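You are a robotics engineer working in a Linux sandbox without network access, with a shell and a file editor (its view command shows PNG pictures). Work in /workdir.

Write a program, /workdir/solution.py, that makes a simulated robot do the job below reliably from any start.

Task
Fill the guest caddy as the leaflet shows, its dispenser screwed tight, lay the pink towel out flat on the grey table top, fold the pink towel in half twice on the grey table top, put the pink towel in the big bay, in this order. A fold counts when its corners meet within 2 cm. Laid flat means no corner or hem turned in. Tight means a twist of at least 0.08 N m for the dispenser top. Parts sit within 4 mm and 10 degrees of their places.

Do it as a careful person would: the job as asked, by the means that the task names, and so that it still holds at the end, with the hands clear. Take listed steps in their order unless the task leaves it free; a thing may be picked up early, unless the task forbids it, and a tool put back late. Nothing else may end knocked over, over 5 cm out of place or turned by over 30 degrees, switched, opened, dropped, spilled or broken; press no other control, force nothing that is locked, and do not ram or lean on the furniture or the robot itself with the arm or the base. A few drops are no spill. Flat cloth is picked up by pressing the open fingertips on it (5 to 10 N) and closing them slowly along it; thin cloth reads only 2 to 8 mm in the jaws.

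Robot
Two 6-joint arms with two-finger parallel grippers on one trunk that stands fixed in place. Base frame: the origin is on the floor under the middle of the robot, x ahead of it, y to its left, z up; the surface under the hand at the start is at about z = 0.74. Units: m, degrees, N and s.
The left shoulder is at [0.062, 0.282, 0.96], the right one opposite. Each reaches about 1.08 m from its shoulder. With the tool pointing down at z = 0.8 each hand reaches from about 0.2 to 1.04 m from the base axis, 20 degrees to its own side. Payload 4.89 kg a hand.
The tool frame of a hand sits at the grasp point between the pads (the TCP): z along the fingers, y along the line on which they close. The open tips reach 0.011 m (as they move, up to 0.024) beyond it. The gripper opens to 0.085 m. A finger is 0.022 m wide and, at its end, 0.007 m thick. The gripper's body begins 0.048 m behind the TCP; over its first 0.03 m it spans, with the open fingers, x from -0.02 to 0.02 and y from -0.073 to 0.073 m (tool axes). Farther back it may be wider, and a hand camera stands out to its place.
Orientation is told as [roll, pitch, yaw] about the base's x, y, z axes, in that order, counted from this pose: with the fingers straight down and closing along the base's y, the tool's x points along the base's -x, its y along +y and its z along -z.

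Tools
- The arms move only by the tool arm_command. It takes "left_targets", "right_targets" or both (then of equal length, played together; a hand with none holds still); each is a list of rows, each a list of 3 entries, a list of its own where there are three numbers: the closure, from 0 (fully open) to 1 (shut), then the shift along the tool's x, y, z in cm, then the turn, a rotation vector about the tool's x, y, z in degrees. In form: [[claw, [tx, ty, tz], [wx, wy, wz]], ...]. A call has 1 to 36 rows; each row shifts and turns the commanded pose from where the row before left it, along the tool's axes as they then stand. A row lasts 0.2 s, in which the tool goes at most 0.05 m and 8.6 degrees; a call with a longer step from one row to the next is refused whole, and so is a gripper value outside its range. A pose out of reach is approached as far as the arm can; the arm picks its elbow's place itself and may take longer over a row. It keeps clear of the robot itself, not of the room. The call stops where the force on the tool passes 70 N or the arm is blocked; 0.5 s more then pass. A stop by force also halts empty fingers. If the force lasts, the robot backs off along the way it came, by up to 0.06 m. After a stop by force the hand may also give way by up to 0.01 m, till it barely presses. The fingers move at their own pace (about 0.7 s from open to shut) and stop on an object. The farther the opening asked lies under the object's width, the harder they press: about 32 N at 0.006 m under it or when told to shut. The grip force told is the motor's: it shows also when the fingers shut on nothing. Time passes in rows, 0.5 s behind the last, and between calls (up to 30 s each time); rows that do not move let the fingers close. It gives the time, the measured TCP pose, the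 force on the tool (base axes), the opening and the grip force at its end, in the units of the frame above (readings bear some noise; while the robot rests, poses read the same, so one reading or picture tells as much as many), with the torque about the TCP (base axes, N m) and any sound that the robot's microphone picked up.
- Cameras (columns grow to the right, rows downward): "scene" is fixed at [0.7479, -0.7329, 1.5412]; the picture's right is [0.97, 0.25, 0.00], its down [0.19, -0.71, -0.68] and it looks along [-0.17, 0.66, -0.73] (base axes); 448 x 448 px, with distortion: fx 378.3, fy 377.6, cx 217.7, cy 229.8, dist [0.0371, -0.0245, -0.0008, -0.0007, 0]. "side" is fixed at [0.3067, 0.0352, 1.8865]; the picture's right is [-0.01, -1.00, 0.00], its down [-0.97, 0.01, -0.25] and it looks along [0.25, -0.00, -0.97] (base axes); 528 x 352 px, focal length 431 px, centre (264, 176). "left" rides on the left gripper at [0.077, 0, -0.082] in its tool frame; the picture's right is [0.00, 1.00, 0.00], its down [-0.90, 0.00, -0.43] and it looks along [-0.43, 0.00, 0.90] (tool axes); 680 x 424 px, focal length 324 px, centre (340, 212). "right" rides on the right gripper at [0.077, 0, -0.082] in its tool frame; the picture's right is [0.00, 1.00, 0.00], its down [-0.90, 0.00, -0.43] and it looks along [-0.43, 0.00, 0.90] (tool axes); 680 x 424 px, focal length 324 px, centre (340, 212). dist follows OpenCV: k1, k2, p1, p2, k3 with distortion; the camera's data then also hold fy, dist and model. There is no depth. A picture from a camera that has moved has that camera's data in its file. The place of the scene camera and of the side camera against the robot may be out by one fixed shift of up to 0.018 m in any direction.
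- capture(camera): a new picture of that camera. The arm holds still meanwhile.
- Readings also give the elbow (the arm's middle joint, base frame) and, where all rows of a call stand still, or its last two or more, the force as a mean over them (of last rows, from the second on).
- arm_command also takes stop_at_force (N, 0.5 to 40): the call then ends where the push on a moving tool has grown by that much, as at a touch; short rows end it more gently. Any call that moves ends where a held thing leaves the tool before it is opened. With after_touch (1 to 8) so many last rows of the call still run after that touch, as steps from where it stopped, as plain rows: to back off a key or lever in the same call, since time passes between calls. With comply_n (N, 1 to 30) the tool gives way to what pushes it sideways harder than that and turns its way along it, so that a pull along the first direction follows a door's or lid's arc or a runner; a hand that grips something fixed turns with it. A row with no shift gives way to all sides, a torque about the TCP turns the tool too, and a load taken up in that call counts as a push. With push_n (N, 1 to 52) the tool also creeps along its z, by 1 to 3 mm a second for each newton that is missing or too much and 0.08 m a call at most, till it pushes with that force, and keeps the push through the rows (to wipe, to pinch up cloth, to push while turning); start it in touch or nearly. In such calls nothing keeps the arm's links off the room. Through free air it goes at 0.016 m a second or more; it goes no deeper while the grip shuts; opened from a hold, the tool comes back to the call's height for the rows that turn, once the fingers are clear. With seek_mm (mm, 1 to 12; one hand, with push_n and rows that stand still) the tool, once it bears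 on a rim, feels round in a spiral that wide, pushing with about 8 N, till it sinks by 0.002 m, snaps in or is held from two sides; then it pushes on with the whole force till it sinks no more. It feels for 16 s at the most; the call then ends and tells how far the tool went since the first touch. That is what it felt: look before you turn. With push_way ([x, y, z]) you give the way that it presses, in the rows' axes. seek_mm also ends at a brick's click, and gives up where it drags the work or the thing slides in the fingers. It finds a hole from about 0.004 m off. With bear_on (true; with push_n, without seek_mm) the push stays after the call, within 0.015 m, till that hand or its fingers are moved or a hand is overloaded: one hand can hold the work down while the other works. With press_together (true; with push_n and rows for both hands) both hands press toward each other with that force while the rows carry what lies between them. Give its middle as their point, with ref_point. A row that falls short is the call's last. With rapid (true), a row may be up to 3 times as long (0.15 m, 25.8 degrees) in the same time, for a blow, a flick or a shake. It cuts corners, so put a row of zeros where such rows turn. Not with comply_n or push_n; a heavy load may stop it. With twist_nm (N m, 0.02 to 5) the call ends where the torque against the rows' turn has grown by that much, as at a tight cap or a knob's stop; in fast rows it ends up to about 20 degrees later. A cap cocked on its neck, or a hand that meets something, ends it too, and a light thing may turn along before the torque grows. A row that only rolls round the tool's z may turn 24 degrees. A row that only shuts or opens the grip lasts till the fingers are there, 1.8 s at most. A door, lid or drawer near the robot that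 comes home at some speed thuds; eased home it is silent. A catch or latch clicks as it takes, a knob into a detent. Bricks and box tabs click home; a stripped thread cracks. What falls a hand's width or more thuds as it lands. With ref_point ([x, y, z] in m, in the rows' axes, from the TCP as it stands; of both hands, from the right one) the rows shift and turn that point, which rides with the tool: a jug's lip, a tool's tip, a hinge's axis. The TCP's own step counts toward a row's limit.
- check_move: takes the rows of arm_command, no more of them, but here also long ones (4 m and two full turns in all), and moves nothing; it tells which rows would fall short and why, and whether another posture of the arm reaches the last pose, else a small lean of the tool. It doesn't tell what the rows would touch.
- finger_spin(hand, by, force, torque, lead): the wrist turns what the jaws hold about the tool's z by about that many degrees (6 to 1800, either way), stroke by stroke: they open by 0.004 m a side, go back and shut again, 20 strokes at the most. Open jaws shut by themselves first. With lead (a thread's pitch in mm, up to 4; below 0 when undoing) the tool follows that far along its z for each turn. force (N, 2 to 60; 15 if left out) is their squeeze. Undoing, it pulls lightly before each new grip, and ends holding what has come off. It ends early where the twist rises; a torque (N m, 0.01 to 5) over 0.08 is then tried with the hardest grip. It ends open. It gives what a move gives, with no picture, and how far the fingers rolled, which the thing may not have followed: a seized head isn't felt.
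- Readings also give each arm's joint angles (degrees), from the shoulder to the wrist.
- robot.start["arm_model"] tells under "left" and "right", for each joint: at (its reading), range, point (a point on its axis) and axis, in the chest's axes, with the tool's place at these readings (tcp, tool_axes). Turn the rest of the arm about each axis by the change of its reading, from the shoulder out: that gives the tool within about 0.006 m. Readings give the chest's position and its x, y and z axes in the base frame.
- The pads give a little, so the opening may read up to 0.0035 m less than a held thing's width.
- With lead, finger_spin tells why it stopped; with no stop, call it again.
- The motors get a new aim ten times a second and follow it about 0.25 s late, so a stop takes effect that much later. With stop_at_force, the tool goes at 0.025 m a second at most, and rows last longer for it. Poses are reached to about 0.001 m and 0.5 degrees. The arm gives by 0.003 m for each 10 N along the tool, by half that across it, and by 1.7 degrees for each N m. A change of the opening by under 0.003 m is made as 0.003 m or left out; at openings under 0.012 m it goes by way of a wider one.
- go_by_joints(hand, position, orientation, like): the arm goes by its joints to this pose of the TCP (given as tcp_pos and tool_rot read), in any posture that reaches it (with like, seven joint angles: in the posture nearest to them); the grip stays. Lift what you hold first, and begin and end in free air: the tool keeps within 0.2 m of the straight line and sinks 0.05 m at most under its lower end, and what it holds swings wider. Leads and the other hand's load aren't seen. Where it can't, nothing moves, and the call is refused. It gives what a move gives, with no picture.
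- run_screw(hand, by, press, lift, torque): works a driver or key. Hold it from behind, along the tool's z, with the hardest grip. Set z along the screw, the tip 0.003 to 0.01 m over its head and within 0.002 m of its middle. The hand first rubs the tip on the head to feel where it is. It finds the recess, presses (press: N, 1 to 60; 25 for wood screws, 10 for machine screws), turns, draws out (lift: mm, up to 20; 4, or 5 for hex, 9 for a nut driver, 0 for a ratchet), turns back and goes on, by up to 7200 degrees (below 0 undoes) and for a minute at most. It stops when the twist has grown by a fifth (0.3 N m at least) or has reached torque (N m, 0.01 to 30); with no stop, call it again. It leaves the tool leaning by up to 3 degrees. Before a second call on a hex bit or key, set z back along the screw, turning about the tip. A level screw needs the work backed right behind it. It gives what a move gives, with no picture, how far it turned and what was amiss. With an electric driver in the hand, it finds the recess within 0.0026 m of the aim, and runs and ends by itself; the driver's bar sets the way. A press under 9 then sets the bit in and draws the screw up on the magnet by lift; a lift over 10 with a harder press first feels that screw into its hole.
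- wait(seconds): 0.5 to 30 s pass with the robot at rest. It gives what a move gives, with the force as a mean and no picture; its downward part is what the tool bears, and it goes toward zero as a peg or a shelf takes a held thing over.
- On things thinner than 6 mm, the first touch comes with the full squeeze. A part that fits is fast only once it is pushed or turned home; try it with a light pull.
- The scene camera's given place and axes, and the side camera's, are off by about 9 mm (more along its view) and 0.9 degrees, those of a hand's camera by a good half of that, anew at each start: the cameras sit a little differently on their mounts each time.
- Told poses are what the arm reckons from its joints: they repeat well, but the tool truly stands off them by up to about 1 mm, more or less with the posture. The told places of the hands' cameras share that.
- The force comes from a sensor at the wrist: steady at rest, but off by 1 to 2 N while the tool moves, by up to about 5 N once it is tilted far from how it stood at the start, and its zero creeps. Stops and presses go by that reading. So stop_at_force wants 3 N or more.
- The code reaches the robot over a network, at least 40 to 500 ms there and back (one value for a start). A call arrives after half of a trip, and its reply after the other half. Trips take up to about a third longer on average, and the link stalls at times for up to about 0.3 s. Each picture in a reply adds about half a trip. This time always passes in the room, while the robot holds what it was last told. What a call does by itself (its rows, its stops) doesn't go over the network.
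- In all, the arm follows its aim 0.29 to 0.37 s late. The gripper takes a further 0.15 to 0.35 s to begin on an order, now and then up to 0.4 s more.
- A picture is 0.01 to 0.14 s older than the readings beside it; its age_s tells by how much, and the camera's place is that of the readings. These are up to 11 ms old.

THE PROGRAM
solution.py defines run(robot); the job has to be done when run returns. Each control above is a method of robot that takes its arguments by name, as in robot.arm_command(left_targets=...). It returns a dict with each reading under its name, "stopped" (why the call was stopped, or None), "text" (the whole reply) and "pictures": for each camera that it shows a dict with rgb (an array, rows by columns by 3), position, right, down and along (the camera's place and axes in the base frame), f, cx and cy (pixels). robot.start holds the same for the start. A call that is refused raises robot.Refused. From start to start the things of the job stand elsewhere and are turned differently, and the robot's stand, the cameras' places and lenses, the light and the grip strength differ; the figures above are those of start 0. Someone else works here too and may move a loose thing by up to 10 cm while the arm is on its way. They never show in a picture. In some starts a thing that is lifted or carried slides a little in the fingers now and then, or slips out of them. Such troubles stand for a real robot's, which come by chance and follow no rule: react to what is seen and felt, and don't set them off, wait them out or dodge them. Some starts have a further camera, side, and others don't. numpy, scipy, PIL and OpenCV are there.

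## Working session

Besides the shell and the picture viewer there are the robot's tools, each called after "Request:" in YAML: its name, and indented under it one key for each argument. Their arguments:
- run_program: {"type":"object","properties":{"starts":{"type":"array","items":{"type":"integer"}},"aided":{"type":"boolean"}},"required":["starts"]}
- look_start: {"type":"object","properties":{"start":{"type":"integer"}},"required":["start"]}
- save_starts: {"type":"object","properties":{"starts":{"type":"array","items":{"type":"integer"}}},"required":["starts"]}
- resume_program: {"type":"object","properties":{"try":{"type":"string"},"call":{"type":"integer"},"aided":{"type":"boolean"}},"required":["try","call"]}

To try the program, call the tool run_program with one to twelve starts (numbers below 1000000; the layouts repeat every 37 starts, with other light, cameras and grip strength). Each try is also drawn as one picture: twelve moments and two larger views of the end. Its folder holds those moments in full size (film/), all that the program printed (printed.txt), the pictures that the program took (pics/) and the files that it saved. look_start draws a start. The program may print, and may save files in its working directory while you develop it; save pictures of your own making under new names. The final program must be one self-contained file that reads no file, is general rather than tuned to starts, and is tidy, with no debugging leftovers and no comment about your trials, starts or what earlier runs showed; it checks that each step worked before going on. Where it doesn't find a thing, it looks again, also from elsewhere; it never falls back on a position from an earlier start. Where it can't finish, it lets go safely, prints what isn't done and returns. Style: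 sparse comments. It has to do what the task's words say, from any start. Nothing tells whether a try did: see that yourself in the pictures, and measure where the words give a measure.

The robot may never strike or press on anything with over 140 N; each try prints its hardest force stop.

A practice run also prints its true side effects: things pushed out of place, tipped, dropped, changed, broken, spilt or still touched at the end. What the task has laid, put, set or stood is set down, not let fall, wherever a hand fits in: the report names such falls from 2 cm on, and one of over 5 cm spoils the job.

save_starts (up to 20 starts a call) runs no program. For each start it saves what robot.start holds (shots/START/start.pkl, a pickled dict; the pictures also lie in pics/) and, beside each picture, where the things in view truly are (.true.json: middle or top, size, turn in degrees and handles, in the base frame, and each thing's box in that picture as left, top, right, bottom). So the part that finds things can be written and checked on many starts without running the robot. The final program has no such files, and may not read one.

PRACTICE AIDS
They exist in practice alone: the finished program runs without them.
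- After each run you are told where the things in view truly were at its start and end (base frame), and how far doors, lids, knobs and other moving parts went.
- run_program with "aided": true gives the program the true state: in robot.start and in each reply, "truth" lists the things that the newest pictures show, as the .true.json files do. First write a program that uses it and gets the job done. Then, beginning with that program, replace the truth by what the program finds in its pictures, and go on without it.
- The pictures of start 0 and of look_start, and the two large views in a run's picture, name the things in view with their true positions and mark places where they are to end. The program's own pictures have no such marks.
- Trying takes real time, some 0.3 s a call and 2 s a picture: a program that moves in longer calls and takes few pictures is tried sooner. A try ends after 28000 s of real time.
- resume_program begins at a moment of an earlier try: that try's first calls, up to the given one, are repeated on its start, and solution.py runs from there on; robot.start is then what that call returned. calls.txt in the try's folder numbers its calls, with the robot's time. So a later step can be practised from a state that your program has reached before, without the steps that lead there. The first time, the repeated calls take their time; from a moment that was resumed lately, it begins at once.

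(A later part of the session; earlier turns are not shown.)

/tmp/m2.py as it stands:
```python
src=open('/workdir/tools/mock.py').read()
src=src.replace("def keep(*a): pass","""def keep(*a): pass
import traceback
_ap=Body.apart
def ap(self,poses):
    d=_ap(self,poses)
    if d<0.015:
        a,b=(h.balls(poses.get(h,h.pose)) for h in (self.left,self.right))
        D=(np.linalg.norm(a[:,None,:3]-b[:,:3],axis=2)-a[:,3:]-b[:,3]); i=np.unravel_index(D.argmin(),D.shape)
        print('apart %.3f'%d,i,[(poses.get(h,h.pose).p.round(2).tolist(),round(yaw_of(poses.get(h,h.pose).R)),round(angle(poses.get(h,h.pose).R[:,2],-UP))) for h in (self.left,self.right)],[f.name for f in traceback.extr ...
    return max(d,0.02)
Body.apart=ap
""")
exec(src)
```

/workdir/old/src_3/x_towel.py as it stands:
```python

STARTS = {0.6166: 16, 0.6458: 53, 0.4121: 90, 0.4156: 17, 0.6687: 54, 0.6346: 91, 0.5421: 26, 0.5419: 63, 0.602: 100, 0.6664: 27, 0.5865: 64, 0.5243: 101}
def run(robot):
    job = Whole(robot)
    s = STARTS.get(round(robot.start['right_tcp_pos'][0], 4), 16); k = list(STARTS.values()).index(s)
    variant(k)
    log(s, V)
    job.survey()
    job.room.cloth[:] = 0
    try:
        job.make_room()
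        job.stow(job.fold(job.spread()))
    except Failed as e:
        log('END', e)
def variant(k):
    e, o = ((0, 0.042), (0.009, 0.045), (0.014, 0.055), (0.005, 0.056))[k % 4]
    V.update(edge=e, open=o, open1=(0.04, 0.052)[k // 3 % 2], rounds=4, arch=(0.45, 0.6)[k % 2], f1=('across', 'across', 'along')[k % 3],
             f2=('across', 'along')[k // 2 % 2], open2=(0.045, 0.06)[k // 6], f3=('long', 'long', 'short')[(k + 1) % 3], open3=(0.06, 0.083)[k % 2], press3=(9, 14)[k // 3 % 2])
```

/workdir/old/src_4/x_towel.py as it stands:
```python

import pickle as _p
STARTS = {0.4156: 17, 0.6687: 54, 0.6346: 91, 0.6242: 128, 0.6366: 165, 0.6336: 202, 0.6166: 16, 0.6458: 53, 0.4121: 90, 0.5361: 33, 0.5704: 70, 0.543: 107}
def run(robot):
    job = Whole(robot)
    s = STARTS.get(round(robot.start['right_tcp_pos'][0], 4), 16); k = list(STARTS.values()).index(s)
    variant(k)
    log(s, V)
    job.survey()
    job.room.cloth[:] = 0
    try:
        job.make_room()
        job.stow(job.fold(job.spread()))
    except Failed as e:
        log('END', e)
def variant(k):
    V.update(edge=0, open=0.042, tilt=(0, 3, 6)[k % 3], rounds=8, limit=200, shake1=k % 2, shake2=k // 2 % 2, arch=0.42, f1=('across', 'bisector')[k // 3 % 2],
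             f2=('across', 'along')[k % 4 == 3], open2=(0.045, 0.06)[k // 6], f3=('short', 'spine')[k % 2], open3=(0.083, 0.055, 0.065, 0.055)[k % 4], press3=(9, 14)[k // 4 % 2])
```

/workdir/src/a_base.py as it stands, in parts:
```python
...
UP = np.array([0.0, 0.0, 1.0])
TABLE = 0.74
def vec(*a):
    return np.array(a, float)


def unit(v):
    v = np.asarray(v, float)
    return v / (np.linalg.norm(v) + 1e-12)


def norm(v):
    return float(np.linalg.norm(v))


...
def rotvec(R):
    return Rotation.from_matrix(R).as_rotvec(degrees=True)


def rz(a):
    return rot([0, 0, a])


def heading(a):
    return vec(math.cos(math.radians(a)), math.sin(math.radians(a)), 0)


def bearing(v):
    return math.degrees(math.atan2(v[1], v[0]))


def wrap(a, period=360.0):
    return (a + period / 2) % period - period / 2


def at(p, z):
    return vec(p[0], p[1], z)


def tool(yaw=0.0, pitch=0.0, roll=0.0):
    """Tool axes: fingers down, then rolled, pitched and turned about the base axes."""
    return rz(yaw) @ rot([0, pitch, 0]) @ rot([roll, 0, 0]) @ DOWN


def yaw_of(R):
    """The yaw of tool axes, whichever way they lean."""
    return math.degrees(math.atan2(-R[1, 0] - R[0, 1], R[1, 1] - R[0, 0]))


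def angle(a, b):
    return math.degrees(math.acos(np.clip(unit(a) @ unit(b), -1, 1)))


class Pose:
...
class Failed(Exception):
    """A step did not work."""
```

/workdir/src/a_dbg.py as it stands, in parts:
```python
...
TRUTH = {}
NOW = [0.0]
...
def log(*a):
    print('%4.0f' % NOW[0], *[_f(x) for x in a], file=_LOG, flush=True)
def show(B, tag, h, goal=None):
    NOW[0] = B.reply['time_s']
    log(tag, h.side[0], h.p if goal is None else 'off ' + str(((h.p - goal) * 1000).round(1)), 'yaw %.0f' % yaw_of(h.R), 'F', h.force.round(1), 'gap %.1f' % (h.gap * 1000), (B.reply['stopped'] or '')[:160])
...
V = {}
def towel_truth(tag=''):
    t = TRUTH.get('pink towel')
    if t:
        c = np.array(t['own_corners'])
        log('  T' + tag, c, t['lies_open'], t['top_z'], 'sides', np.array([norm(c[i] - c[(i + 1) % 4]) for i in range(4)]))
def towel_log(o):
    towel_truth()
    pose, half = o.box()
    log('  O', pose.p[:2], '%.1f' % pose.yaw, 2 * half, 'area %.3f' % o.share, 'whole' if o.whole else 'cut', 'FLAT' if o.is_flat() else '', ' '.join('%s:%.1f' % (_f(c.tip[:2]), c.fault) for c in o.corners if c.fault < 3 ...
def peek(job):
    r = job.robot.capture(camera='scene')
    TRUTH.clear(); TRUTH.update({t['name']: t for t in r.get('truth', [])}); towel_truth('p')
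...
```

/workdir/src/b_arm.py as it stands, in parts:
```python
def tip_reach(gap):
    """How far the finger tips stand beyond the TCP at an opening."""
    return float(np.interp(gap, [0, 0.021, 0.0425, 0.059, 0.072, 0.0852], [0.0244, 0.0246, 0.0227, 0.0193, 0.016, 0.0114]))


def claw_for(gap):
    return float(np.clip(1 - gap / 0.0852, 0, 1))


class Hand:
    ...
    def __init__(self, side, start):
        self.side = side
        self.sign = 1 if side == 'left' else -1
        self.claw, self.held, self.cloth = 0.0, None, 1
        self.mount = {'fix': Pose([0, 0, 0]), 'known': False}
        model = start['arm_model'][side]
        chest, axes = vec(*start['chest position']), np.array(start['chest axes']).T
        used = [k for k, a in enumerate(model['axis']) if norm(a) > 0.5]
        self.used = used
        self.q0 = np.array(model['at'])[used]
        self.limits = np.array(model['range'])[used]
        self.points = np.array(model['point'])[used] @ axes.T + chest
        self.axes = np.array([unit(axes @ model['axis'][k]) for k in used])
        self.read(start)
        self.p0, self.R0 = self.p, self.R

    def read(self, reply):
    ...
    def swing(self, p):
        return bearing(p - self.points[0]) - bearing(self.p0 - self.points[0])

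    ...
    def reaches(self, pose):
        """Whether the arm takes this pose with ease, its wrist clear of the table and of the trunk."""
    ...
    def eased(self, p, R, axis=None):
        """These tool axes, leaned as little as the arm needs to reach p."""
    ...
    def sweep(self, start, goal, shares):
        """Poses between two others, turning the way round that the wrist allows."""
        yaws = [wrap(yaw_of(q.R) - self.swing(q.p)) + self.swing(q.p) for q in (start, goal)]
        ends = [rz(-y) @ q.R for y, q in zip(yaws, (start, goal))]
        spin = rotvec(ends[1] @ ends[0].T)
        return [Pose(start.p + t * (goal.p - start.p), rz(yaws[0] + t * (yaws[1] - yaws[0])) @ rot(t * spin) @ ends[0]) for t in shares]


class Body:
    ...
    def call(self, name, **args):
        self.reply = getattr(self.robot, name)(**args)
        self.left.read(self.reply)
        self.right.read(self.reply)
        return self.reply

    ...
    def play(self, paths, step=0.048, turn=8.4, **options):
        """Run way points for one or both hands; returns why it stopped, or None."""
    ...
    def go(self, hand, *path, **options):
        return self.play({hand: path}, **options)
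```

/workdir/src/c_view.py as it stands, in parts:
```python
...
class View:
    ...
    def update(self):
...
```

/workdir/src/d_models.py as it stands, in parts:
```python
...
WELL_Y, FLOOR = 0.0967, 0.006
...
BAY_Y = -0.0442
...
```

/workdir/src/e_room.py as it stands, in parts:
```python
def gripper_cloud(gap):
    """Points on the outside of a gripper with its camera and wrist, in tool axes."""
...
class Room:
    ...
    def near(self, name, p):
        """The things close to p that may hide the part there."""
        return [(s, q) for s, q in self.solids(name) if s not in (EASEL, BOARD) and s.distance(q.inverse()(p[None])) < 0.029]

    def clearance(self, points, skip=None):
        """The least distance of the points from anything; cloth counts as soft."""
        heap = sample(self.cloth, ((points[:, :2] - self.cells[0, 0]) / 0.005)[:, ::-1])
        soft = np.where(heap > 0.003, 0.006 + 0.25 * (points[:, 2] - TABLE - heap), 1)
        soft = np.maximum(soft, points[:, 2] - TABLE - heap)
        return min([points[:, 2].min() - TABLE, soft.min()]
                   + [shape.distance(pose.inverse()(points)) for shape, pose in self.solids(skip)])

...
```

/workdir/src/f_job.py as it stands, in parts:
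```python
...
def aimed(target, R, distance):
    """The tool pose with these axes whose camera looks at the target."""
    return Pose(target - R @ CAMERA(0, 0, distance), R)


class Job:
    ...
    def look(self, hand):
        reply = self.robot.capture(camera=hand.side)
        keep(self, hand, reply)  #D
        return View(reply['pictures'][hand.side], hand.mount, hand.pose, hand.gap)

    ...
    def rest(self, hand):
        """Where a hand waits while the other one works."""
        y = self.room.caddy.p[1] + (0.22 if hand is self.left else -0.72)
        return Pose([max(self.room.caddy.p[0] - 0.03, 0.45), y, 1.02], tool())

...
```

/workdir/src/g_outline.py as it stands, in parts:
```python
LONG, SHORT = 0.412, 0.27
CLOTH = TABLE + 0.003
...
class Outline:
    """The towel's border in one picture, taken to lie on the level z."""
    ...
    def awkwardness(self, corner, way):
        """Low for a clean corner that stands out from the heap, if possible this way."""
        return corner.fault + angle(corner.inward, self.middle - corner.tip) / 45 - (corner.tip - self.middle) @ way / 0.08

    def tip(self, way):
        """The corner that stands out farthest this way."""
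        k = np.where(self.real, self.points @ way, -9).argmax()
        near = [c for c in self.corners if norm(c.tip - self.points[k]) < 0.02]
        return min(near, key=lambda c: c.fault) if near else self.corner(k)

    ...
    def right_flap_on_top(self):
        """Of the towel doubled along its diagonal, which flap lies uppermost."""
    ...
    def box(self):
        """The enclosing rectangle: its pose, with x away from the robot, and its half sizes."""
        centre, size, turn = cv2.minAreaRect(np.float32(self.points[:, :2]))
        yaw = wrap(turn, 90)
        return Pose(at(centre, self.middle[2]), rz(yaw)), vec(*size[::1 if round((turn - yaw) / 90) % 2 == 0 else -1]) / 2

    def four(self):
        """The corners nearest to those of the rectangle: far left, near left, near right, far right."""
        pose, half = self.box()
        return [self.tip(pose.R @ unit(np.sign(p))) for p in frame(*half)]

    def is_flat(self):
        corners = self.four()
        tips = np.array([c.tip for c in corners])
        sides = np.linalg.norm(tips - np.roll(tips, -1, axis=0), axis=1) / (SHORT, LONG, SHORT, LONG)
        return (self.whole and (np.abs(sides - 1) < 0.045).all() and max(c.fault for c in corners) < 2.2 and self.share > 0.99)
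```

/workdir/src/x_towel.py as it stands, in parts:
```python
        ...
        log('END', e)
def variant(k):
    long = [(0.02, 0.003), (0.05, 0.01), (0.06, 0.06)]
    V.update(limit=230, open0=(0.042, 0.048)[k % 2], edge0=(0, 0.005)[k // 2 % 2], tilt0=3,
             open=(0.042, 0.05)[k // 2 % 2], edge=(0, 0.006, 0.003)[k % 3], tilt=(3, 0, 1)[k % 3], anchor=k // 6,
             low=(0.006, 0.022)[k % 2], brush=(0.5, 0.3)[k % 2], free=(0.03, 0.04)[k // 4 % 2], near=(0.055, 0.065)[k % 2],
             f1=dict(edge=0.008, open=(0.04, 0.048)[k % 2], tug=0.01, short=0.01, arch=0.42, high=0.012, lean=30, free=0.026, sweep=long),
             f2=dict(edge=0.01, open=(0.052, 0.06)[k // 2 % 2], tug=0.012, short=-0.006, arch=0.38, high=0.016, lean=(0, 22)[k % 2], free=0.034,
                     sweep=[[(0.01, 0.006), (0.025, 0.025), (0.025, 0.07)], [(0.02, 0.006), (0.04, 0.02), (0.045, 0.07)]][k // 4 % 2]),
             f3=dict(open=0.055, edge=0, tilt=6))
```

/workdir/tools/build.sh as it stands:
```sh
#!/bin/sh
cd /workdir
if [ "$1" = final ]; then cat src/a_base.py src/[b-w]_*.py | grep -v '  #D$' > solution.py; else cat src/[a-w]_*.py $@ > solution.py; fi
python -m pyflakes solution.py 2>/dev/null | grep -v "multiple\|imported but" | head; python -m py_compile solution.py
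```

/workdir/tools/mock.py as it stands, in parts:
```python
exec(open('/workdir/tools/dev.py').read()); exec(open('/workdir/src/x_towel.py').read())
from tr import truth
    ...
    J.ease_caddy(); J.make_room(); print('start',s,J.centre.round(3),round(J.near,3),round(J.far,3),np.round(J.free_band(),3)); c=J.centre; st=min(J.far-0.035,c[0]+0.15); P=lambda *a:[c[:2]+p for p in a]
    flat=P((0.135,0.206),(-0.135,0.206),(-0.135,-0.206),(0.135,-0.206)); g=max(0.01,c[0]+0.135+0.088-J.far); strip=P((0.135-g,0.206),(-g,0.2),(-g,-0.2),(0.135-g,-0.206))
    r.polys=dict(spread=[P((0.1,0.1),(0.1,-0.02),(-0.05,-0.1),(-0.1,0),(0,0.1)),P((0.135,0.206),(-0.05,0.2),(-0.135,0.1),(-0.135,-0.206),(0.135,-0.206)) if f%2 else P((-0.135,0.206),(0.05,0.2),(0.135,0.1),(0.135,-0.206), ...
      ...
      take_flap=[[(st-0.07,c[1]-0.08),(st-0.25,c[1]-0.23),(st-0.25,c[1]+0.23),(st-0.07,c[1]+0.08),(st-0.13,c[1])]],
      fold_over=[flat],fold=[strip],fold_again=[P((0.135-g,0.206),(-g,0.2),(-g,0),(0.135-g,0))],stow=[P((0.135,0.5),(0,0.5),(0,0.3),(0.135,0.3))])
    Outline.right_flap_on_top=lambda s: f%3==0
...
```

View /workdir/v/m.png

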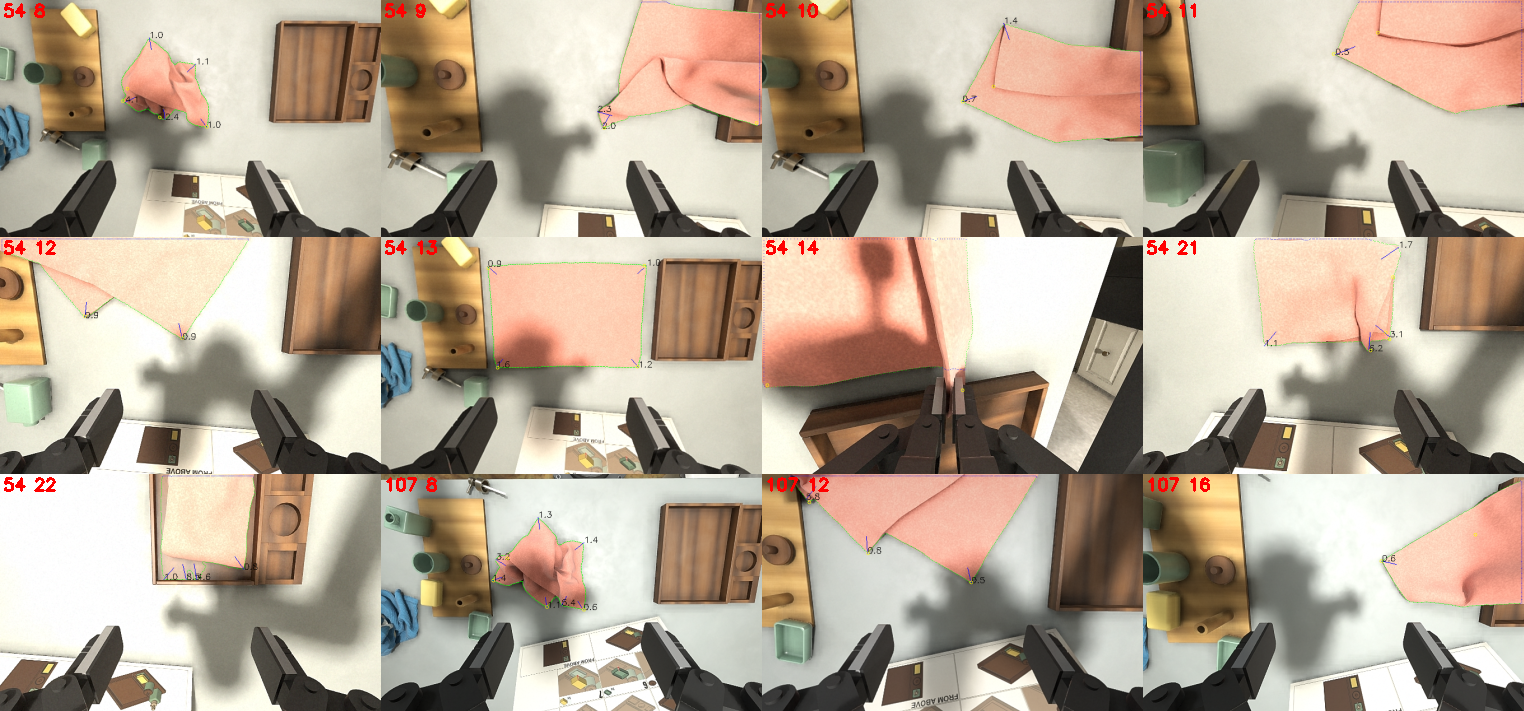

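```bash
cd /workdir; cp -r src old/src_5; cat > src/h_towel.py <<'E'


AWAY, LEFT = vec(1, 0, 0), vec(0, 1, 0)
HANG, ZONE = 0.235, 0.47
HEM, ASIDE = 0.008, 0.018


class Bite:
    """A pinch near a tip of the cloth, which lies this way from it. The outer finger starts at the offset and closes inward."""

    def __init__(self, tip, way, inward, offset, yaw, opening, layers):
        self.tip, self.inward, self.offset, self.yaw = tip, inward, offset, yaw
        self.twist, self.opening, self.layers = yaw - bearing(way), opening, layers

    def pose(self, hand):
        tips = at(self.tip + self.offset + self.inward * self.opening / 2, TABLE + 0.0035 * self.layers + 0.006)
        R = hand.eased(tips + 0.02 * UP, tool(self.yaw), self.inward)
        return Pose(tips - R[:, 2] * tip_reach(self.opening), R)


class Handling(Job):
    """Looking at, pinching and carrying cloth."""

    def tips(self, hand):
        return hand.pose(0, 0, tip_reach(hand.gap))

    def holds(self, hand):
        return hand.claw > 0.99 and hand.gap > 0.001

    def way(self, hand):
        """The way that the cloth leaves the jaws."""
        return heading(yaw_of(hand.R) - hand.bite.twist)

    def carry(self, *stations, step=0.04):
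        """Take hands through stations, each {hand: (finger tips, way that the cloth leaves the jaws)}."""
        paths, last = {h: [] for h in stations[0]}, {h: h.pose for h in stations[0]}
        for station in stations:
            goals = {}
            for h, (tips, way) in station.items():
                R = h.eased(tips + 0.024 * UP, tool(bearing(way) + h.bite.twist))
                goals[h] = Pose(tips - R[:, 2] * tip_reach(0), R)
            shares = (0.5, 1) if max(norm(rotvec(last[h].R.T @ q.R)) for h, q in goals.items()) > 40 else (1,)
            for h, q in goals.items():
                paths[h] += [(s.p, s.R) for s in h.sweep(last[h], q, shares)]
            last = goals
        stop = self.body.play(paths, step=step)
        for h in paths: show(self.body, 'carry', h, last[h].p)  #D
        if stop or min(h.gap for h in paths) < 0.001:
            raise Failed(f'the towel was lost or caught ({stop})')

    def raised(self, hands, *heights):
        """Stations straight above the hands."""
        return [{h: (self.tips(h) + z * UP, self.way(h)) for h in hands} for z in heights]

    def hover(self, goals):
        """Take hands to poses through the free air over the table; an idle hand makes way."""
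        for h in self.hands:
            if h not in goals and not self.holds(h) and norm(h.p - self.rest(h).p) > 0.02:
                goals[h] = (self.rest(h), 0.0)
        paths = {}
        for h, (goal, claw) in goals.items():
            level = max(min(h.p[2], goal.p[2]), TABLE + (0.14 if norm((goal.p - h.p)[:2]) > 0.06 else 0))
            if max(h.p[1], goal.p[1]) > self.room.caddy.p[1] - 0.02:
                level = max(level, TABLE + 0.23)
            way = h.sweep(h.pose, goal, (0, 0.5, 1))
            paths[h] = [(at(q.p, max(q.p[2], level)), q.R, claw) for q in way] + [(goal.p, goal.R)]
        stop = self.body.play(paths) if paths else None
        if stop:
            raise Failed(f'the arm stopped on its way ({stop})')

    def outline(self, hand, target, distance, z=CLOTH):
        """Look down on the towel; the target appears just above the fingers."""
        poses = [aimed(at(target, TABLE) + 0.21 * distance * AWAY, tool(0, pitch), distance) for pitch in (16, 6, -4, 26, -14, -24)]
        self.hover({hand: (next((q for q in poses if hand.reaches(q)), poses[2]), 0.0)})
        outline = Outline(self.look(hand), z)
        towel_log(outline)  #D
        return outline

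    def can_pinch(self, hand, bite):
        try:
            pose = bite.pose(hand)
        except Failed:
            return False
        cloud = pose(gripper_cloud(bite.opening))
        return (self.room.clearance(cloud[cloud[:, 2] > TABLE + 0.02]) > 0.002
                and (not self.holds(self.other(hand)) or self.body.apart({hand: pose + 0.06 * UP}) > 0.02))

    def handiest(self, hand, tip, way, later, choices, opening, layers=1):
        """Of the choices (way to close, offset), the best pinch for cloth that is to lie another way later; or None."""
        bites = [Bite(tip, way, inward, offset, bearing(inward) + side, opening, layers) for inward, offset in choices for side in (90, -90)]
        bites.sort(key=lambda b: wrap(b.yaw - hand.swing(tip)) ** 2 + 2 * wrap(bearing(later) + b.twist + 15 * hand.sign) ** 2)
        return next((b for b in bites if self.can_pinch(hand, b)), None)

    def bite(self, hand, corner, later):
        """A pinch at a corner; cloth buckles best along one of its hems."""
        hems = [rz(turn) @ corner.inward for turn in (45, -45)]
        return self.handiest(hand, corner.tip, corner.inward, later, [(a, HEM * a + ASIDE * b) for a, b in (hems, hems[::-1])], V['open'])

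    def pinch(self, bites):
        """Press the open finger tips on the cloth and close them along it; returns the hands that missed."""
        starts = {h: b.pose(h) for h, b in bites.items()}
        press = 7 if max(b.layers for b in bites.values()) == 1 else 10
        self.hover({h: (q + 0.03 * UP, claw_for(bites[h].opening)) for h, q in starts.items()})
        stop = self.body.play({h: [(q.p + 0.008 * UP,), (q.p,)] for h, q in starts.items()}, step=0.012)
        stop = stop or self.body.play({h: [(None,)] * 6 for h in bites}, push_n=press)
        shares = np.r_[np.linspace(0, 1, round(max(b.opening for b in bites.values()) / 0.005) + 1)[1:], 1, 1]
        stop = stop or self.body.play({h: [(h.p + b.inward * t * b.opening / 2, None, claw_for((1 - t) * b.opening)) for t in shares]
                                       for h, b in bites.items()}, push_n=press)
        for h, b in bites.items():
            h.bite = b
            show(self.body, 'pinch %.0f c%d' % (b.opening * 1000, which(b.tip)), h, starts[h].p)  #D
        missed = [h for h, b in bites.items() if stop or not 0.0007 + 0.0015 * b.layers < h.gap < 0.01 + 0.005 * b.layers]
        if missed:
            self.release(missed)
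        return missed

    def take(self, bites):
        """Pinch up the cloth; a hand that misses looks again and bites wider."""
        if not all(bites.values()):
            raise Failed('the cloth is out of reach')
        for _ in range(3):
            bites = {h: bites[h] for h in self.pinch(bites)}
            if not bites:
                return
            for h, b in bites.items():
                corners = self.outline(h, b.tip + 0.02 * AWAY, 0.28).corners
                b.tip = min([c.tip for c in corners if norm(c.tip - b.tip) < 0.04] or [b.tip], key=lambda p: norm(p - b.tip))
                b.opening, b.offset = min(b.opening + 0.009, 0.08), b.offset + 0.003 * b.inward
        raise Failed('the cloth could not be pinched')

    def release(self, hands):
        """Open by the outer finger, so that the pinched ridge falls flat, and lift off."""
        paths = {}
        for h in hands:
            out = h.R[:, 1] * np.sign(wrap(h.bite.yaw - bearing(h.bite.inward))) * (h.bite.opening / 2 - 0.003)
            paths[h] = [(h.p + t * at(out, 0), None, claw_for(0.006 + t * (h.bite.opening - 0.006))) for t in (0.25, 0.5, 0.75, 1, 1, 1)]
            paths[h] += [(h.p + t * at(out, 0) + z * UP,) for t, z in ((1.3, 0.02), (1.4, 0.06))]
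        self.body.play(paths, step=0.021)

    def drop(self):
        """Set down what is still held of the towel, drawn out so that a corner shows."""
        held, c = [h for h in self.hands if self.holds(h)], self.centre
        if len(held) == 2:
            self.release([self.right])
        self.hover({})
        if held:
            hand, way = held[0], -held[0].sign * LEFT
            self.carry(*self.raised([hand], 0.03), *[{hand: (c + d * way + z * UP, way)} for d, z in
                                                     ((0.1, 0.36), (0.17, 0.36), (0.14, 0.28), (0.02, 0.15), (-0.13, 0.025))])
            self.release([hand])

    def nudge(self, hand, face, way, shift):
        """Slide a thing along by pushing on its face with the flanks of both fingers."""
        p = face - 0.011 * way + (0.003 + tip_reach(0.085)) * UP
        R = hand.eased(p, tool(bearing(way) % 180), AWAY)
        self.hover({hand: (Pose(p - 0.008 * way + 0.04 * UP, R), 0.0)})
        self.body.go(hand, (p - 0.008 * way,), step=0.014)
        self.body.go(hand, (p + shift * way,), step=0.005, stop_at_force=25)
        show(self.body, 'nudge', hand)  #D
        moved = (hand.p - p) @ way * way
        self.body.go(hand, (hand.p - 0.006 * way,), (hand.p - 0.006 * way + 0.06 * UP,))
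        return moved

    def free_band(self):
        """The levels y between which the table is free of the board and the caddy."""
        return self.room.board(0, 0.085, 0)[1], self.room.caddy(vec(-1, 1)[:, None] * (0.13, 0, 0) - (0, 0.14, 0))[:, 1].min()

    def ease_caddy(self):
        """Where the towel would be cramped, slide the empty caddy aside a little."""
        room, (low, high) = self.room, self.free_band()
        shift = min(ZONE - 0.03 - high + low, 0.035)
        if shift > 0.008:
            room.caddy += self.nudge(self.left, room.caddy(0, 0.0446, FLOOR + 0.005), room.caddy.R[:, 1], shift)

    def make_room(self):
        """Slide the board aside a little and mark out where the towel is to lie."""
        room, (low, high) = self.room, self.free_band()
        shift = min(ZONE - high + low, 0.04)
        if shift > 0.008:
            room.board = Pose(room.board.p + self.nudge(self.right, room.board(0, 0.085, 0), -room.caddy.R[:, 1], shift), room.caddy.R)
        low, high = self.free_band()
        self.near, self.far = room.caddy.p[0] - 0.18, room.caddy.p[0] + 0.15
        if room.leaflet:
            foot = room.leaflet(np.linspace(-0.21, 0.21, 15)[:, None] * LEFT)
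            self.far = min(foot[foot[:, 1] < high + 0.02, 0], default=self.far)
        x = min(self.far - SHORT / 2 - 0.045, max(0.49, (self.near + self.far) / 2))
        self.centre = vec(x, min(max((low + high) / 2, high - ZONE / 2), high - LONG / 2 - 0.016), TABLE)
        log('zone', self.near, self.far, low, high, self.centre, shift)  #D


class Spreading(Handling):
    """Laying the towel out flat."""

    def stretch(self):
        """Draw the hands apart till the cloth between them is taut; returns its length."""
        n = min(34, int((0.49 - norm(self.tips(self.left) - self.tips(self.right))) / 0.007))
        rows = {h.side + '_targets': [[1.0, (h.R.T @ LEFT * h.sign * d).tolist(), [0, 0, 0]] for d in [0.35] * max(n, 1) + [-0.4]] for h in self.hands}
        self.body.call('arm_command', **rows, stop_at_force=3.5, after_touch=1)
        if min(h.gap for h in self.hands) < 0.001:
            raise Failed('the towel slipped')
        return norm(self.tips(self.left) - self.tips(self.right))

    def lift(self, x, z, ways):
        """Raise the two held corners side by side and pull the cloth between them taut."""
        apart = np.clip(norm(self.tips(self.left) - self.tips(self.right)), 0.26, 0.39)
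        self.carry({h: (self.tips(h) + 0.05 * UP - h.sign * 0.005 * LEFT, self.way(h)) for h in self.hands},
                   {h: (vec(x, self.centre[1] + h.sign * apart / 2, z), way) for h, way in zip(self.hands, ways)})
        return self.stretch()

    def drape(self, start, end, hang, ways, low):
        """Lay the hanging cloth down so that it trails from the level x = start to the hands at x = end."""
        s = np.sign(end - start)
        path = [(start, hang + 0.02), (start + s * 0.035, hang - 0.015), (end - s * 0.4 * hang, 0.45 * hang + low),
                (end - s * 0.035, 0.02 + low), (end - s * 0.01, low + 0.002), (end, low)]
        aside = min(0, self.free_band()[1] - 0.03 - self.tips(self.left)[1])
        self.carry(*[{h: (vec(x, self.tips(h)[1] + aside, TABLE + z), way) for h, way in zip(self.hands, ways)} for x, z in path], step=0.025)

    def lay_edge(self, s):
        """With the corners of a long edge in the hands, lift the towel and lay it out; s = 1 lays away from the robot."""
        ways = [unit(vec(-s, -h.sign, 0)) for h in self.hands]
        start = np.clip(self.centre[0] - s * (SHORT / 2 + 0.07), max(self.near - 0.03, 0.27), self.far)
        length = self.lift(start, TABLE + HANG + 0.05, ways)
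        log('edge length', length, [round(wrap(h.bite.twist + bearing(w), 180)) for h, w in zip(self.hands, ways)])  #D
        peek(self)  #D
        self.drape(start, self.centre[0] + s * (SHORT / 2 - 0.035), HANG, ways, V['low'])
        self.release(self.hands)

    def let_corner_go(self, hand):
        way = -hand.sign * LEFT
        self.carry({hand: (at(self.tips(hand), TABLE + 0.012) + 0.035 * way, way)})
        self.release([hand])

    def first_corner(self, heap):
        """Pinch a corner that stands out from the heap, with whichever hand suits; returns that hand."""
        options = [(heap.awkwardness(c, heading(55 * h.sign)) + 1.5 * (h is self.right) + sum(0.7 for p in self.bitten if norm(p - c.tip) < 0.03), h, c)
                   for h in self.hands for c in heap.corners + [heap.tip(heading(a)) for a in range(0, 360, 60)]]
        for _, hand, corner in sorted(options, key=lambda o: o[0]):
            bite = self.bite(hand, corner, -hand.sign * LEFT)
            if bite:
                self.bitten.append(corner.tip)
                self.take({hand: bite})
                return hand
        raise Failed('no corner is within reach')

    def trail(self, hand):
        """Hang the towel from the held corner and drag it till a clean corner trails behind; returns that."""
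        way, c = -hand.sign * LEFT, self.centre
        for turn in (0, 45, -45):
            self.hover({})
            self.carry(*self.raised([hand], 0.03, 0.1), {hand: (c + 0.15 * way + 0.51 * UP, rz(turn) @ way)})
            if turn:
                beat = (hand.R.T @ (7.5 * UP - 6 * way))
                self.body.call('arm_command', **{hand.side + '_targets': [[1.0, (beat * s).tolist(), [0, 0, 0]] for s in (1, -1, 0) * 3 + (0,)]}, rapid=True)
            self.carry(*[{hand: (c + way * d + z * UP, rz(turn) @ way)} for d, z in ((0.13, 0.46), (0.07, 0.41), (-0.1, 0.34), (-0.27, 0.27))])
            outline = self.outline(self.other(hand), c + 0.06 * way, 0.36)
            last = outline.tip(way)
            log('last', norm(last.tip - self.tips(hand)))  #D
            if norm(last.tip - self.tips(hand)) < 0.335:
                raise Failed('what is held is no corner')
            corners = [q for q in outline.corners if (last.tip - q.tip) @ way < 0.09 and (q.tip - self.tips(hand)) @ way > 0.19]
            corner = min(corners + [last], key=lambda q: q.fault + (last.tip - q.tip) @ way / 0.2 + angle(q.inward, -way) / 200)
            log('trailing', corner.tip, corner.fault, norm(corner.tip - self.tips(hand)))  #D
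            if corner.fault < 1.15:
                break
        return corner

    def open_out(self, heap):
        """From any corner: get hold of a long edge, if need be by way of a diagonal, and lay that out."""
        hand, c, ways = self.first_corner(heap), self.centre, (-LEFT, LEFT)
        other, corner = self.other(hand), self.trail(hand)
        self.take({other: self.bite(other, corner, hand.sign * LEFT)})
        s = np.sign(np.cross(self.tips(hand) - corner.tip, corner.inward)[2]) * hand.sign
        length = self.lift(c[0], TABLE + 0.28, ways)
        log('diagonal', length, s)  #D
        peek(self)  #D
        if length < 0.398:
            return self.lay_edge(s)
        start = min(self.far - 0.035, c[0] + 0.15)
        self.drape(start, start - 0.25, 0.21, ways, 0.03)
        self.take_flap(vec(start - 0.11, c[1], 0))

    def take_flap(self, flaps):
        """Of the towel doubled along its diagonal, take the upper flap by its long edge and lay it out."""
        hand = self.left
        self.let_corner_go(hand)
        outline = self.outline(hand, flaps + 0.07 * LEFT - 0.03 * AWAY, 0.38)
        if outline.right_flap_on_top():
            log('right flap')  #D
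            corner = self.outline(hand, flaps + (-0.09, 0.16, 0), 0.3).tip(heading(115))
            self.take({hand: self.bite(hand, corner, unit(vec(-1, -1, 0)))})
            hand = self.right
            self.let_corner_go(hand)
            outline = self.outline(hand, flaps - 0.05 * LEFT, 0.33)
        self.take({hand: self.bite(hand, outline.tip(heading(18 * hand.sign)), unit(vec(-1, -hand.sign, 0)))})
        self.lay_edge(1)

    def take_long_edge(self, outline):
        """Pinch two corners that bound a long edge, if there are such; returns which way to lay it, or 0."""
        pairs, slack = [], 1.8 if outline.share > 0.75 else 1
        for a in outline.corners:
            for b in outline.corners:
                along = a.tip - b.tip
                off = abs(angle(a.inward, -along) - 45) + abs(angle(b.inward, along) - 45)
                if (along[1] > 0.25 and abs(norm(along) - LONG) < 0.023 * slack and max(a.fault, b.fault) < 1.4 * slack and off < 28 * slack
                        and np.cross(along, a.inward)[2] * np.cross(along, b.inward)[2] > 0):
                    pairs.append((a.fault + b.fault + off / 20 + abs(norm(along) - LONG) / 0.01 + 0.5 * a.inward[0], a, b))
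        for _, a, b in sorted(pairs, key=lambda p: p[0]):
            s = np.sign(np.cross(a.tip - b.tip, a.inward)[2])
            bites = {h: self.bite(h, c, vec(-s, -h.sign, 0)) for h, c in zip(self.hands, (a, b))}
            if all(bites.values()):
                self.take(bites)
                return s
        return 0

    def spread(self):
        """Work on the towel till it lies flat; returns its outline."""
        self.bitten = []
        for _ in range(14):
            try:
                outline = self.outline(self.right, self.centre, 0.52)
                if outline.is_flat() and self.long_hem(outline):
                    return outline
                if NOW[0] > V.get('limit', 1e9): break  #D
                s = outline.share > 0.55 and self.take_long_edge(outline)
                self.lay_edge(s) if s else self.open_out(outline)
            except Failed as trouble:
                print(f'towel: {trouble}')
                log('FAILED', trouble)  #D
                self.drop()
        raise Failed('the towel could not be laid flat')

    def long_hem(self, flat):
        """Pinches across a long hem of the flat towel, and the way in which they are to take it; or None."""
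        far_left, near_left, near_right, far_right = flat.four()
        for corners, way in (((far_left, far_right), -AWAY), ((near_left, near_right), AWAY)):
            along = unit(corners[0].tip - corners[1].tip)
            inward = np.cross(along, UP) * way[0]
            bites = {h: self.handiest(h, c.tip, inward, way, [(inward, HEM * inward - h.sign * ASIDE * along)], V['f1']['open'])
                     for h, c in zip(self.hands, corners)}
            if all(bites.values()):
                return bites, way
        return None
E
cat > src/i_fold.py <<'E'


class Folding(Spreading):
    """Folding the towel and putting it away."""

    def double(self, marks, way, length, spans, P):
        """Hang the cloth from its held edge, lay the lower half out from the marks and bring the held edge back onto the other.

        The spans tell, for each hand, where the corners lie from its mark.
        """
        layers = next(iter(marks)).bite.layers
        behind = {h: h.bite.offset @ h.bite.inward + h.bite.opening for h in marks}
        half, hang = length / 2, length - np.mean(list(behind.values()))
        low = 0.003 * layers

        def stations(*path):
            return [{h: (at(p + d * way, TABLE + z), way) for h, p in marks.items()} for d, z in path]

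        def arc(*angles):
            return [{h: (at(p + (half + (half - behind[h] - P['short']) * math.cos(a)) * way,
                            TABLE + low + P['high'] * a / math.pi + P['arch'] * (hang - half) * math.sin(a)), way) for h, p in marks.items()}
                    for a in np.radians(angles)]

        self.carry(*self.raised(marks, 0.02, 0.06), *stations((-0.03, hang + 0.06)), step=0.03)
        peek(self)  #D
        self.carry(*stations((-0.03, hang + 0.025), (0.005, hang - 0.012), (0.55 * hang, 0.62 * hang)), *arc(40), step=0.02)
        peek(self)  #D
        self.carry(*arc(65, 90, 115), step=0.015)
        shifts = {}
        for h in marks:
            outline = Outline(self.look(h), TABLE + low)
            found = [c.tip - at(marks[h] + span, c.tip[2]) for span in spans[h] for c in outline.corners if c.fault < 3 and c.inward @ way > 0.3]
            shifts[h] = [s for s in found if abs(s @ way) < 0.05 and abs(s @ np.cross(UP, way)) < 0.03]
            towel_truth('mid'); log('shifts', marks[h], *shifts[h])  #D
        seen = sum(shifts.values(), [])
        mean = np.mean(seen, axis=0) if seen else 0 * UP
        for h in marks:
            marks[h] = marks[h] + mean + (np.mean(shifts[h] or [mean], axis=0) - mean) @ way * way
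        self.carry(*arc(140, 162, 180), step=0.015)
        for h in marks: self.look(h); towel_truth('end'); log('tips', self.tips(h), marks[h])  #D
        self.release(marks)

    def fold(self, flat):
        bites, way = self.long_hem(flat)
        self.take(bites)
        apart = norm(self.tips(self.left) - self.tips(self.right))
        x = min(self.far - 0.05, self.centre[0] + 0.115) - (way[0] > 0) * SHORT / 2
        marks = {h: vec(x, self.centre[1] + h.sign * apart / 2, TABLE) for h in self.hands}
        self.double(marks, way, SHORT + 0.008, {h: [h.sign * ASIDE * LEFT] for h in self.hands}, V['f1'])
        return self.outline(self.right, at((x, self.centre[1]), TABLE) + SHORT / 4 * way, 0.4, CLOTH + 0.003)

    def fold_again(self, strip):
        hand, (far, near, _, _), (pose, half) = self.left, strip.four(), strip.box()
        inward = -pose.R[:, 1]
        self.take({hand: self.handiest(hand, far.tip, inward, -LEFT, [(inward, (near.tip - far.tip) / 2 + 0.01 * inward)], V['f2']['open'], 2)})
        mark = vec(pose.p[0], self.centre[1] + 0.15, TABLE)
        self.double({hand: mark}, -LEFT, LONG + 0.008, {hand: [s * half[0] * AWAY for s in (1, -1)]}, V['f2'])
        return self.outline(hand, mark - LONG / 4 * LEFT, 0.32, CLOTH + 0.006)

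    def stow(self, packet):
        """Lift the packet by its back and lay it lengthwise into the bay."""
        hand, room, (pose, half), P = self.left, self.room, packet.box(), V['f3']
        corner, way, turned = packet.four()[2], pose.R[:, 1], -room.caddy.R[:, 0]
        self.take({hand: self.handiest(hand, corner.tip, way, turned, [(way, pose(0, P['edge'] - half[1], 0) - corner.tip)], P['open'], 4)})
        peek(self)  #D
        start, end = self.tips(hand), pose(0, half[1], 0)
        hang = (end - start) @ way
        high, foot = TABLE + hang + 0.065, room.caddy(-half[1], BAY_Y, FLOOR)
        self.carry(*[{hand: (at(start + d * hang * way, TABLE + 0.01 + z * hang), way)} for d, z in ((0.03, 0.2), (0.25, 0.6), (0.7, 0.95))],
                   {hand: (at(end - 0.02 * way, high), way)}, step=0.02)
        self.carry({hand: (at(foot - 0.02 * turned, high), turned)}, step=0.03)
        self.carry(*[{hand: (foot - turned * d + z * UP, turned)} for d, z in
                     ((0.02, hang + 0.025), (0.035, hang), (0.45 * hang, 0.72 * hang), (0.8 * hang, 0.36 * hang), (hang, 0.016))], step=0.015)
        self.release([hand])
        self.outline(hand, room.caddy(0.02, BAY_Y - 0.03, 0), 0.36, CLOTH + 0.012)
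E
python - <<'E'
p='src/x_towel.py'; s=open(p).read()
s=s[:s.index('def variant')]+'''def variant(k):
    V.update(limit=215, open=(0.044, 0.05)[k % 2], low=(0.008, 0.02)[k // 2 % 2],
             f1=dict(open=(0.042, 0.048)[k // 2 % 2], short=0.0, arch=(0.84, 0.95)[k // 6], high=(0.009, 0.022)[k % 2]),
             f2=dict(open=(0.052, 0.06)[k // 2 % 2], short=0.0, arch=(0.8, 0.92)[k // 6], high=(0.012, 0.026)[k % 2]),
             f3=dict(open=0.055, edge=(0.004, 0.012)[k % 2]))
'''
open(p,'w').write(s)
p='src/b_arm.py'; s=open(p).read()
s=s.replace("self.claw, self.held, self.cloth = 0.0, None, 1","self.claw, self.held, self.bite = 0.0, None, None")
open(p,'w').write(s)
open('src/a_dbg.py','a').write('''def which(p):
    t = TRUTH.get('pink towel')
    if not t: return -2
    d = np.linalg.norm((np.array(t['own_corners']) - p)[:, :2], axis=1)
    return d.argmin() if d.min() < 0.02 else -1
''')
p='tools/mock.py'; s=open(p).read()
s=s.replace("g=max(0.01,c[0]+0.135+0.088-J.far)","g=c[0]+0.135-min(J.far-0.05,c[0]+0.115)")
s=s.replace("fold_over=[flat]","double=[strip,strip,strip,strip,P((0.135-g,0.15),(-g,0.15),(-g,-0.05),(0.135-g,-0.05))]")
s=s.replace("fold_again=[P((0.135-g,0.206),(-g,0.2),(-g,0),(0.135-g,0))]","fold_again=[P((0.135-g,0.15),(-g,0.15),(-g,-0.05),(0.135-g,-0.05))]")
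open(p,'w').write(s)
E
for a in "(9,0)" "(14,1)" "(16,3)" "(3,4)" "(33,6)"; do timeout 200 python /tmp/m2.py "[$a]" 2>&1 | tail -n +3 | tail -14; done; grep -h "shifts\|pinch\|edge l" log.txt | cut -c1-100
```

```text
start 9 [ 0.373 -0.16   0.74 ] 0.215 0.553 [-0.395  0.075]
  call 29 [('left', 'walls', 0.002)] 1
  call 30 [('left', 'walls', 0.002)] 1
  time 244.09999999999997 calls 81 7
start 14 [ 0.444 -0.16   0.74 ] 0.215 0.624 [-0.395  0.075]
  time 226.5 calls 73 7
start 16 [ 0.46 -0.16  0.74] 0.265 0.64 [-0.395  0.075]
  time 247.3 calls 81 7
start 3 [ 0.484 -0.06   0.74 ] 0.265 0.664 [-0.295  0.175]
  time 228.89999999999995 calls 73 7
start 33 [ 0.586 -0.111  0.74 ] 0.415 0.766 [-0.346  0.124]
  time 245.29999999999995 calls 81 7
  35 pinch 44 c-2 l off [-22.   -0.4   0. ] yaw -89 F [0.0,0.0,0.0] gap 8.0 
  55 pinch 44 c-2 r off [-15.6  15.5  -0. ] yaw 45 F [0.0,0.0,0.0] gap 8.0 
  86 pinch 44 c-2 l off [20.7 -7.5 -0. ] yaw 70 F [0.0,0.0,0.0] gap 8.0 
 102 pinch 44 c-2 r off [-13.6  17.3  -0. ] yaw 38 F [0.0,0.0,0.0] gap 8.0 
 105 edge length 0.346 [0, 0]
 134 pinch 44 c-2 l off [ -0.4 -22.   -0. ] yaw -1 F [0.0,0.0,0.0] gap 8.0 
 134 pinch 44 c-2 r off [ 0.1 22.  -0. ] yaw -0 F [0.0,0.0,0.0] gap 8.0 
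 138 edge length 0.343 [0, 0]
 166 pinch 48 c-2 l off [-24.   0.   0.] yaw -90 F [0.0,0.0,0.0] gap 8.0 
 166 pinch 48 c-2 r off [-24.   0.   0.] yaw 90 F [0.0,0.0,0.0] gap 8.0 
 176 shifts [0.701,0.078,0.74] [0.0,-0.0,0.0]
 176 shifts [0.701,-0.3,0.74] [0.0,0.0,0.0]
 197 pinch 60 c-2 l off [  0. -30.   0.] yaw 0 F [0.0,0.0,0.0] gap 8.0 
 210 shifts [0.634,0.039,0.74] [-0.003,-0.002,0.0] [-0.001,-0.002,0.0]
 227 pinch 55 c-2 l off [ 0.  27.5  0. ] yaw -0 F [0.0,0.0,0.0] gap 8.0 
```

```bash
cd /workdir; tools/build.sh src/x_towel.py
```

```text
(no output)
```

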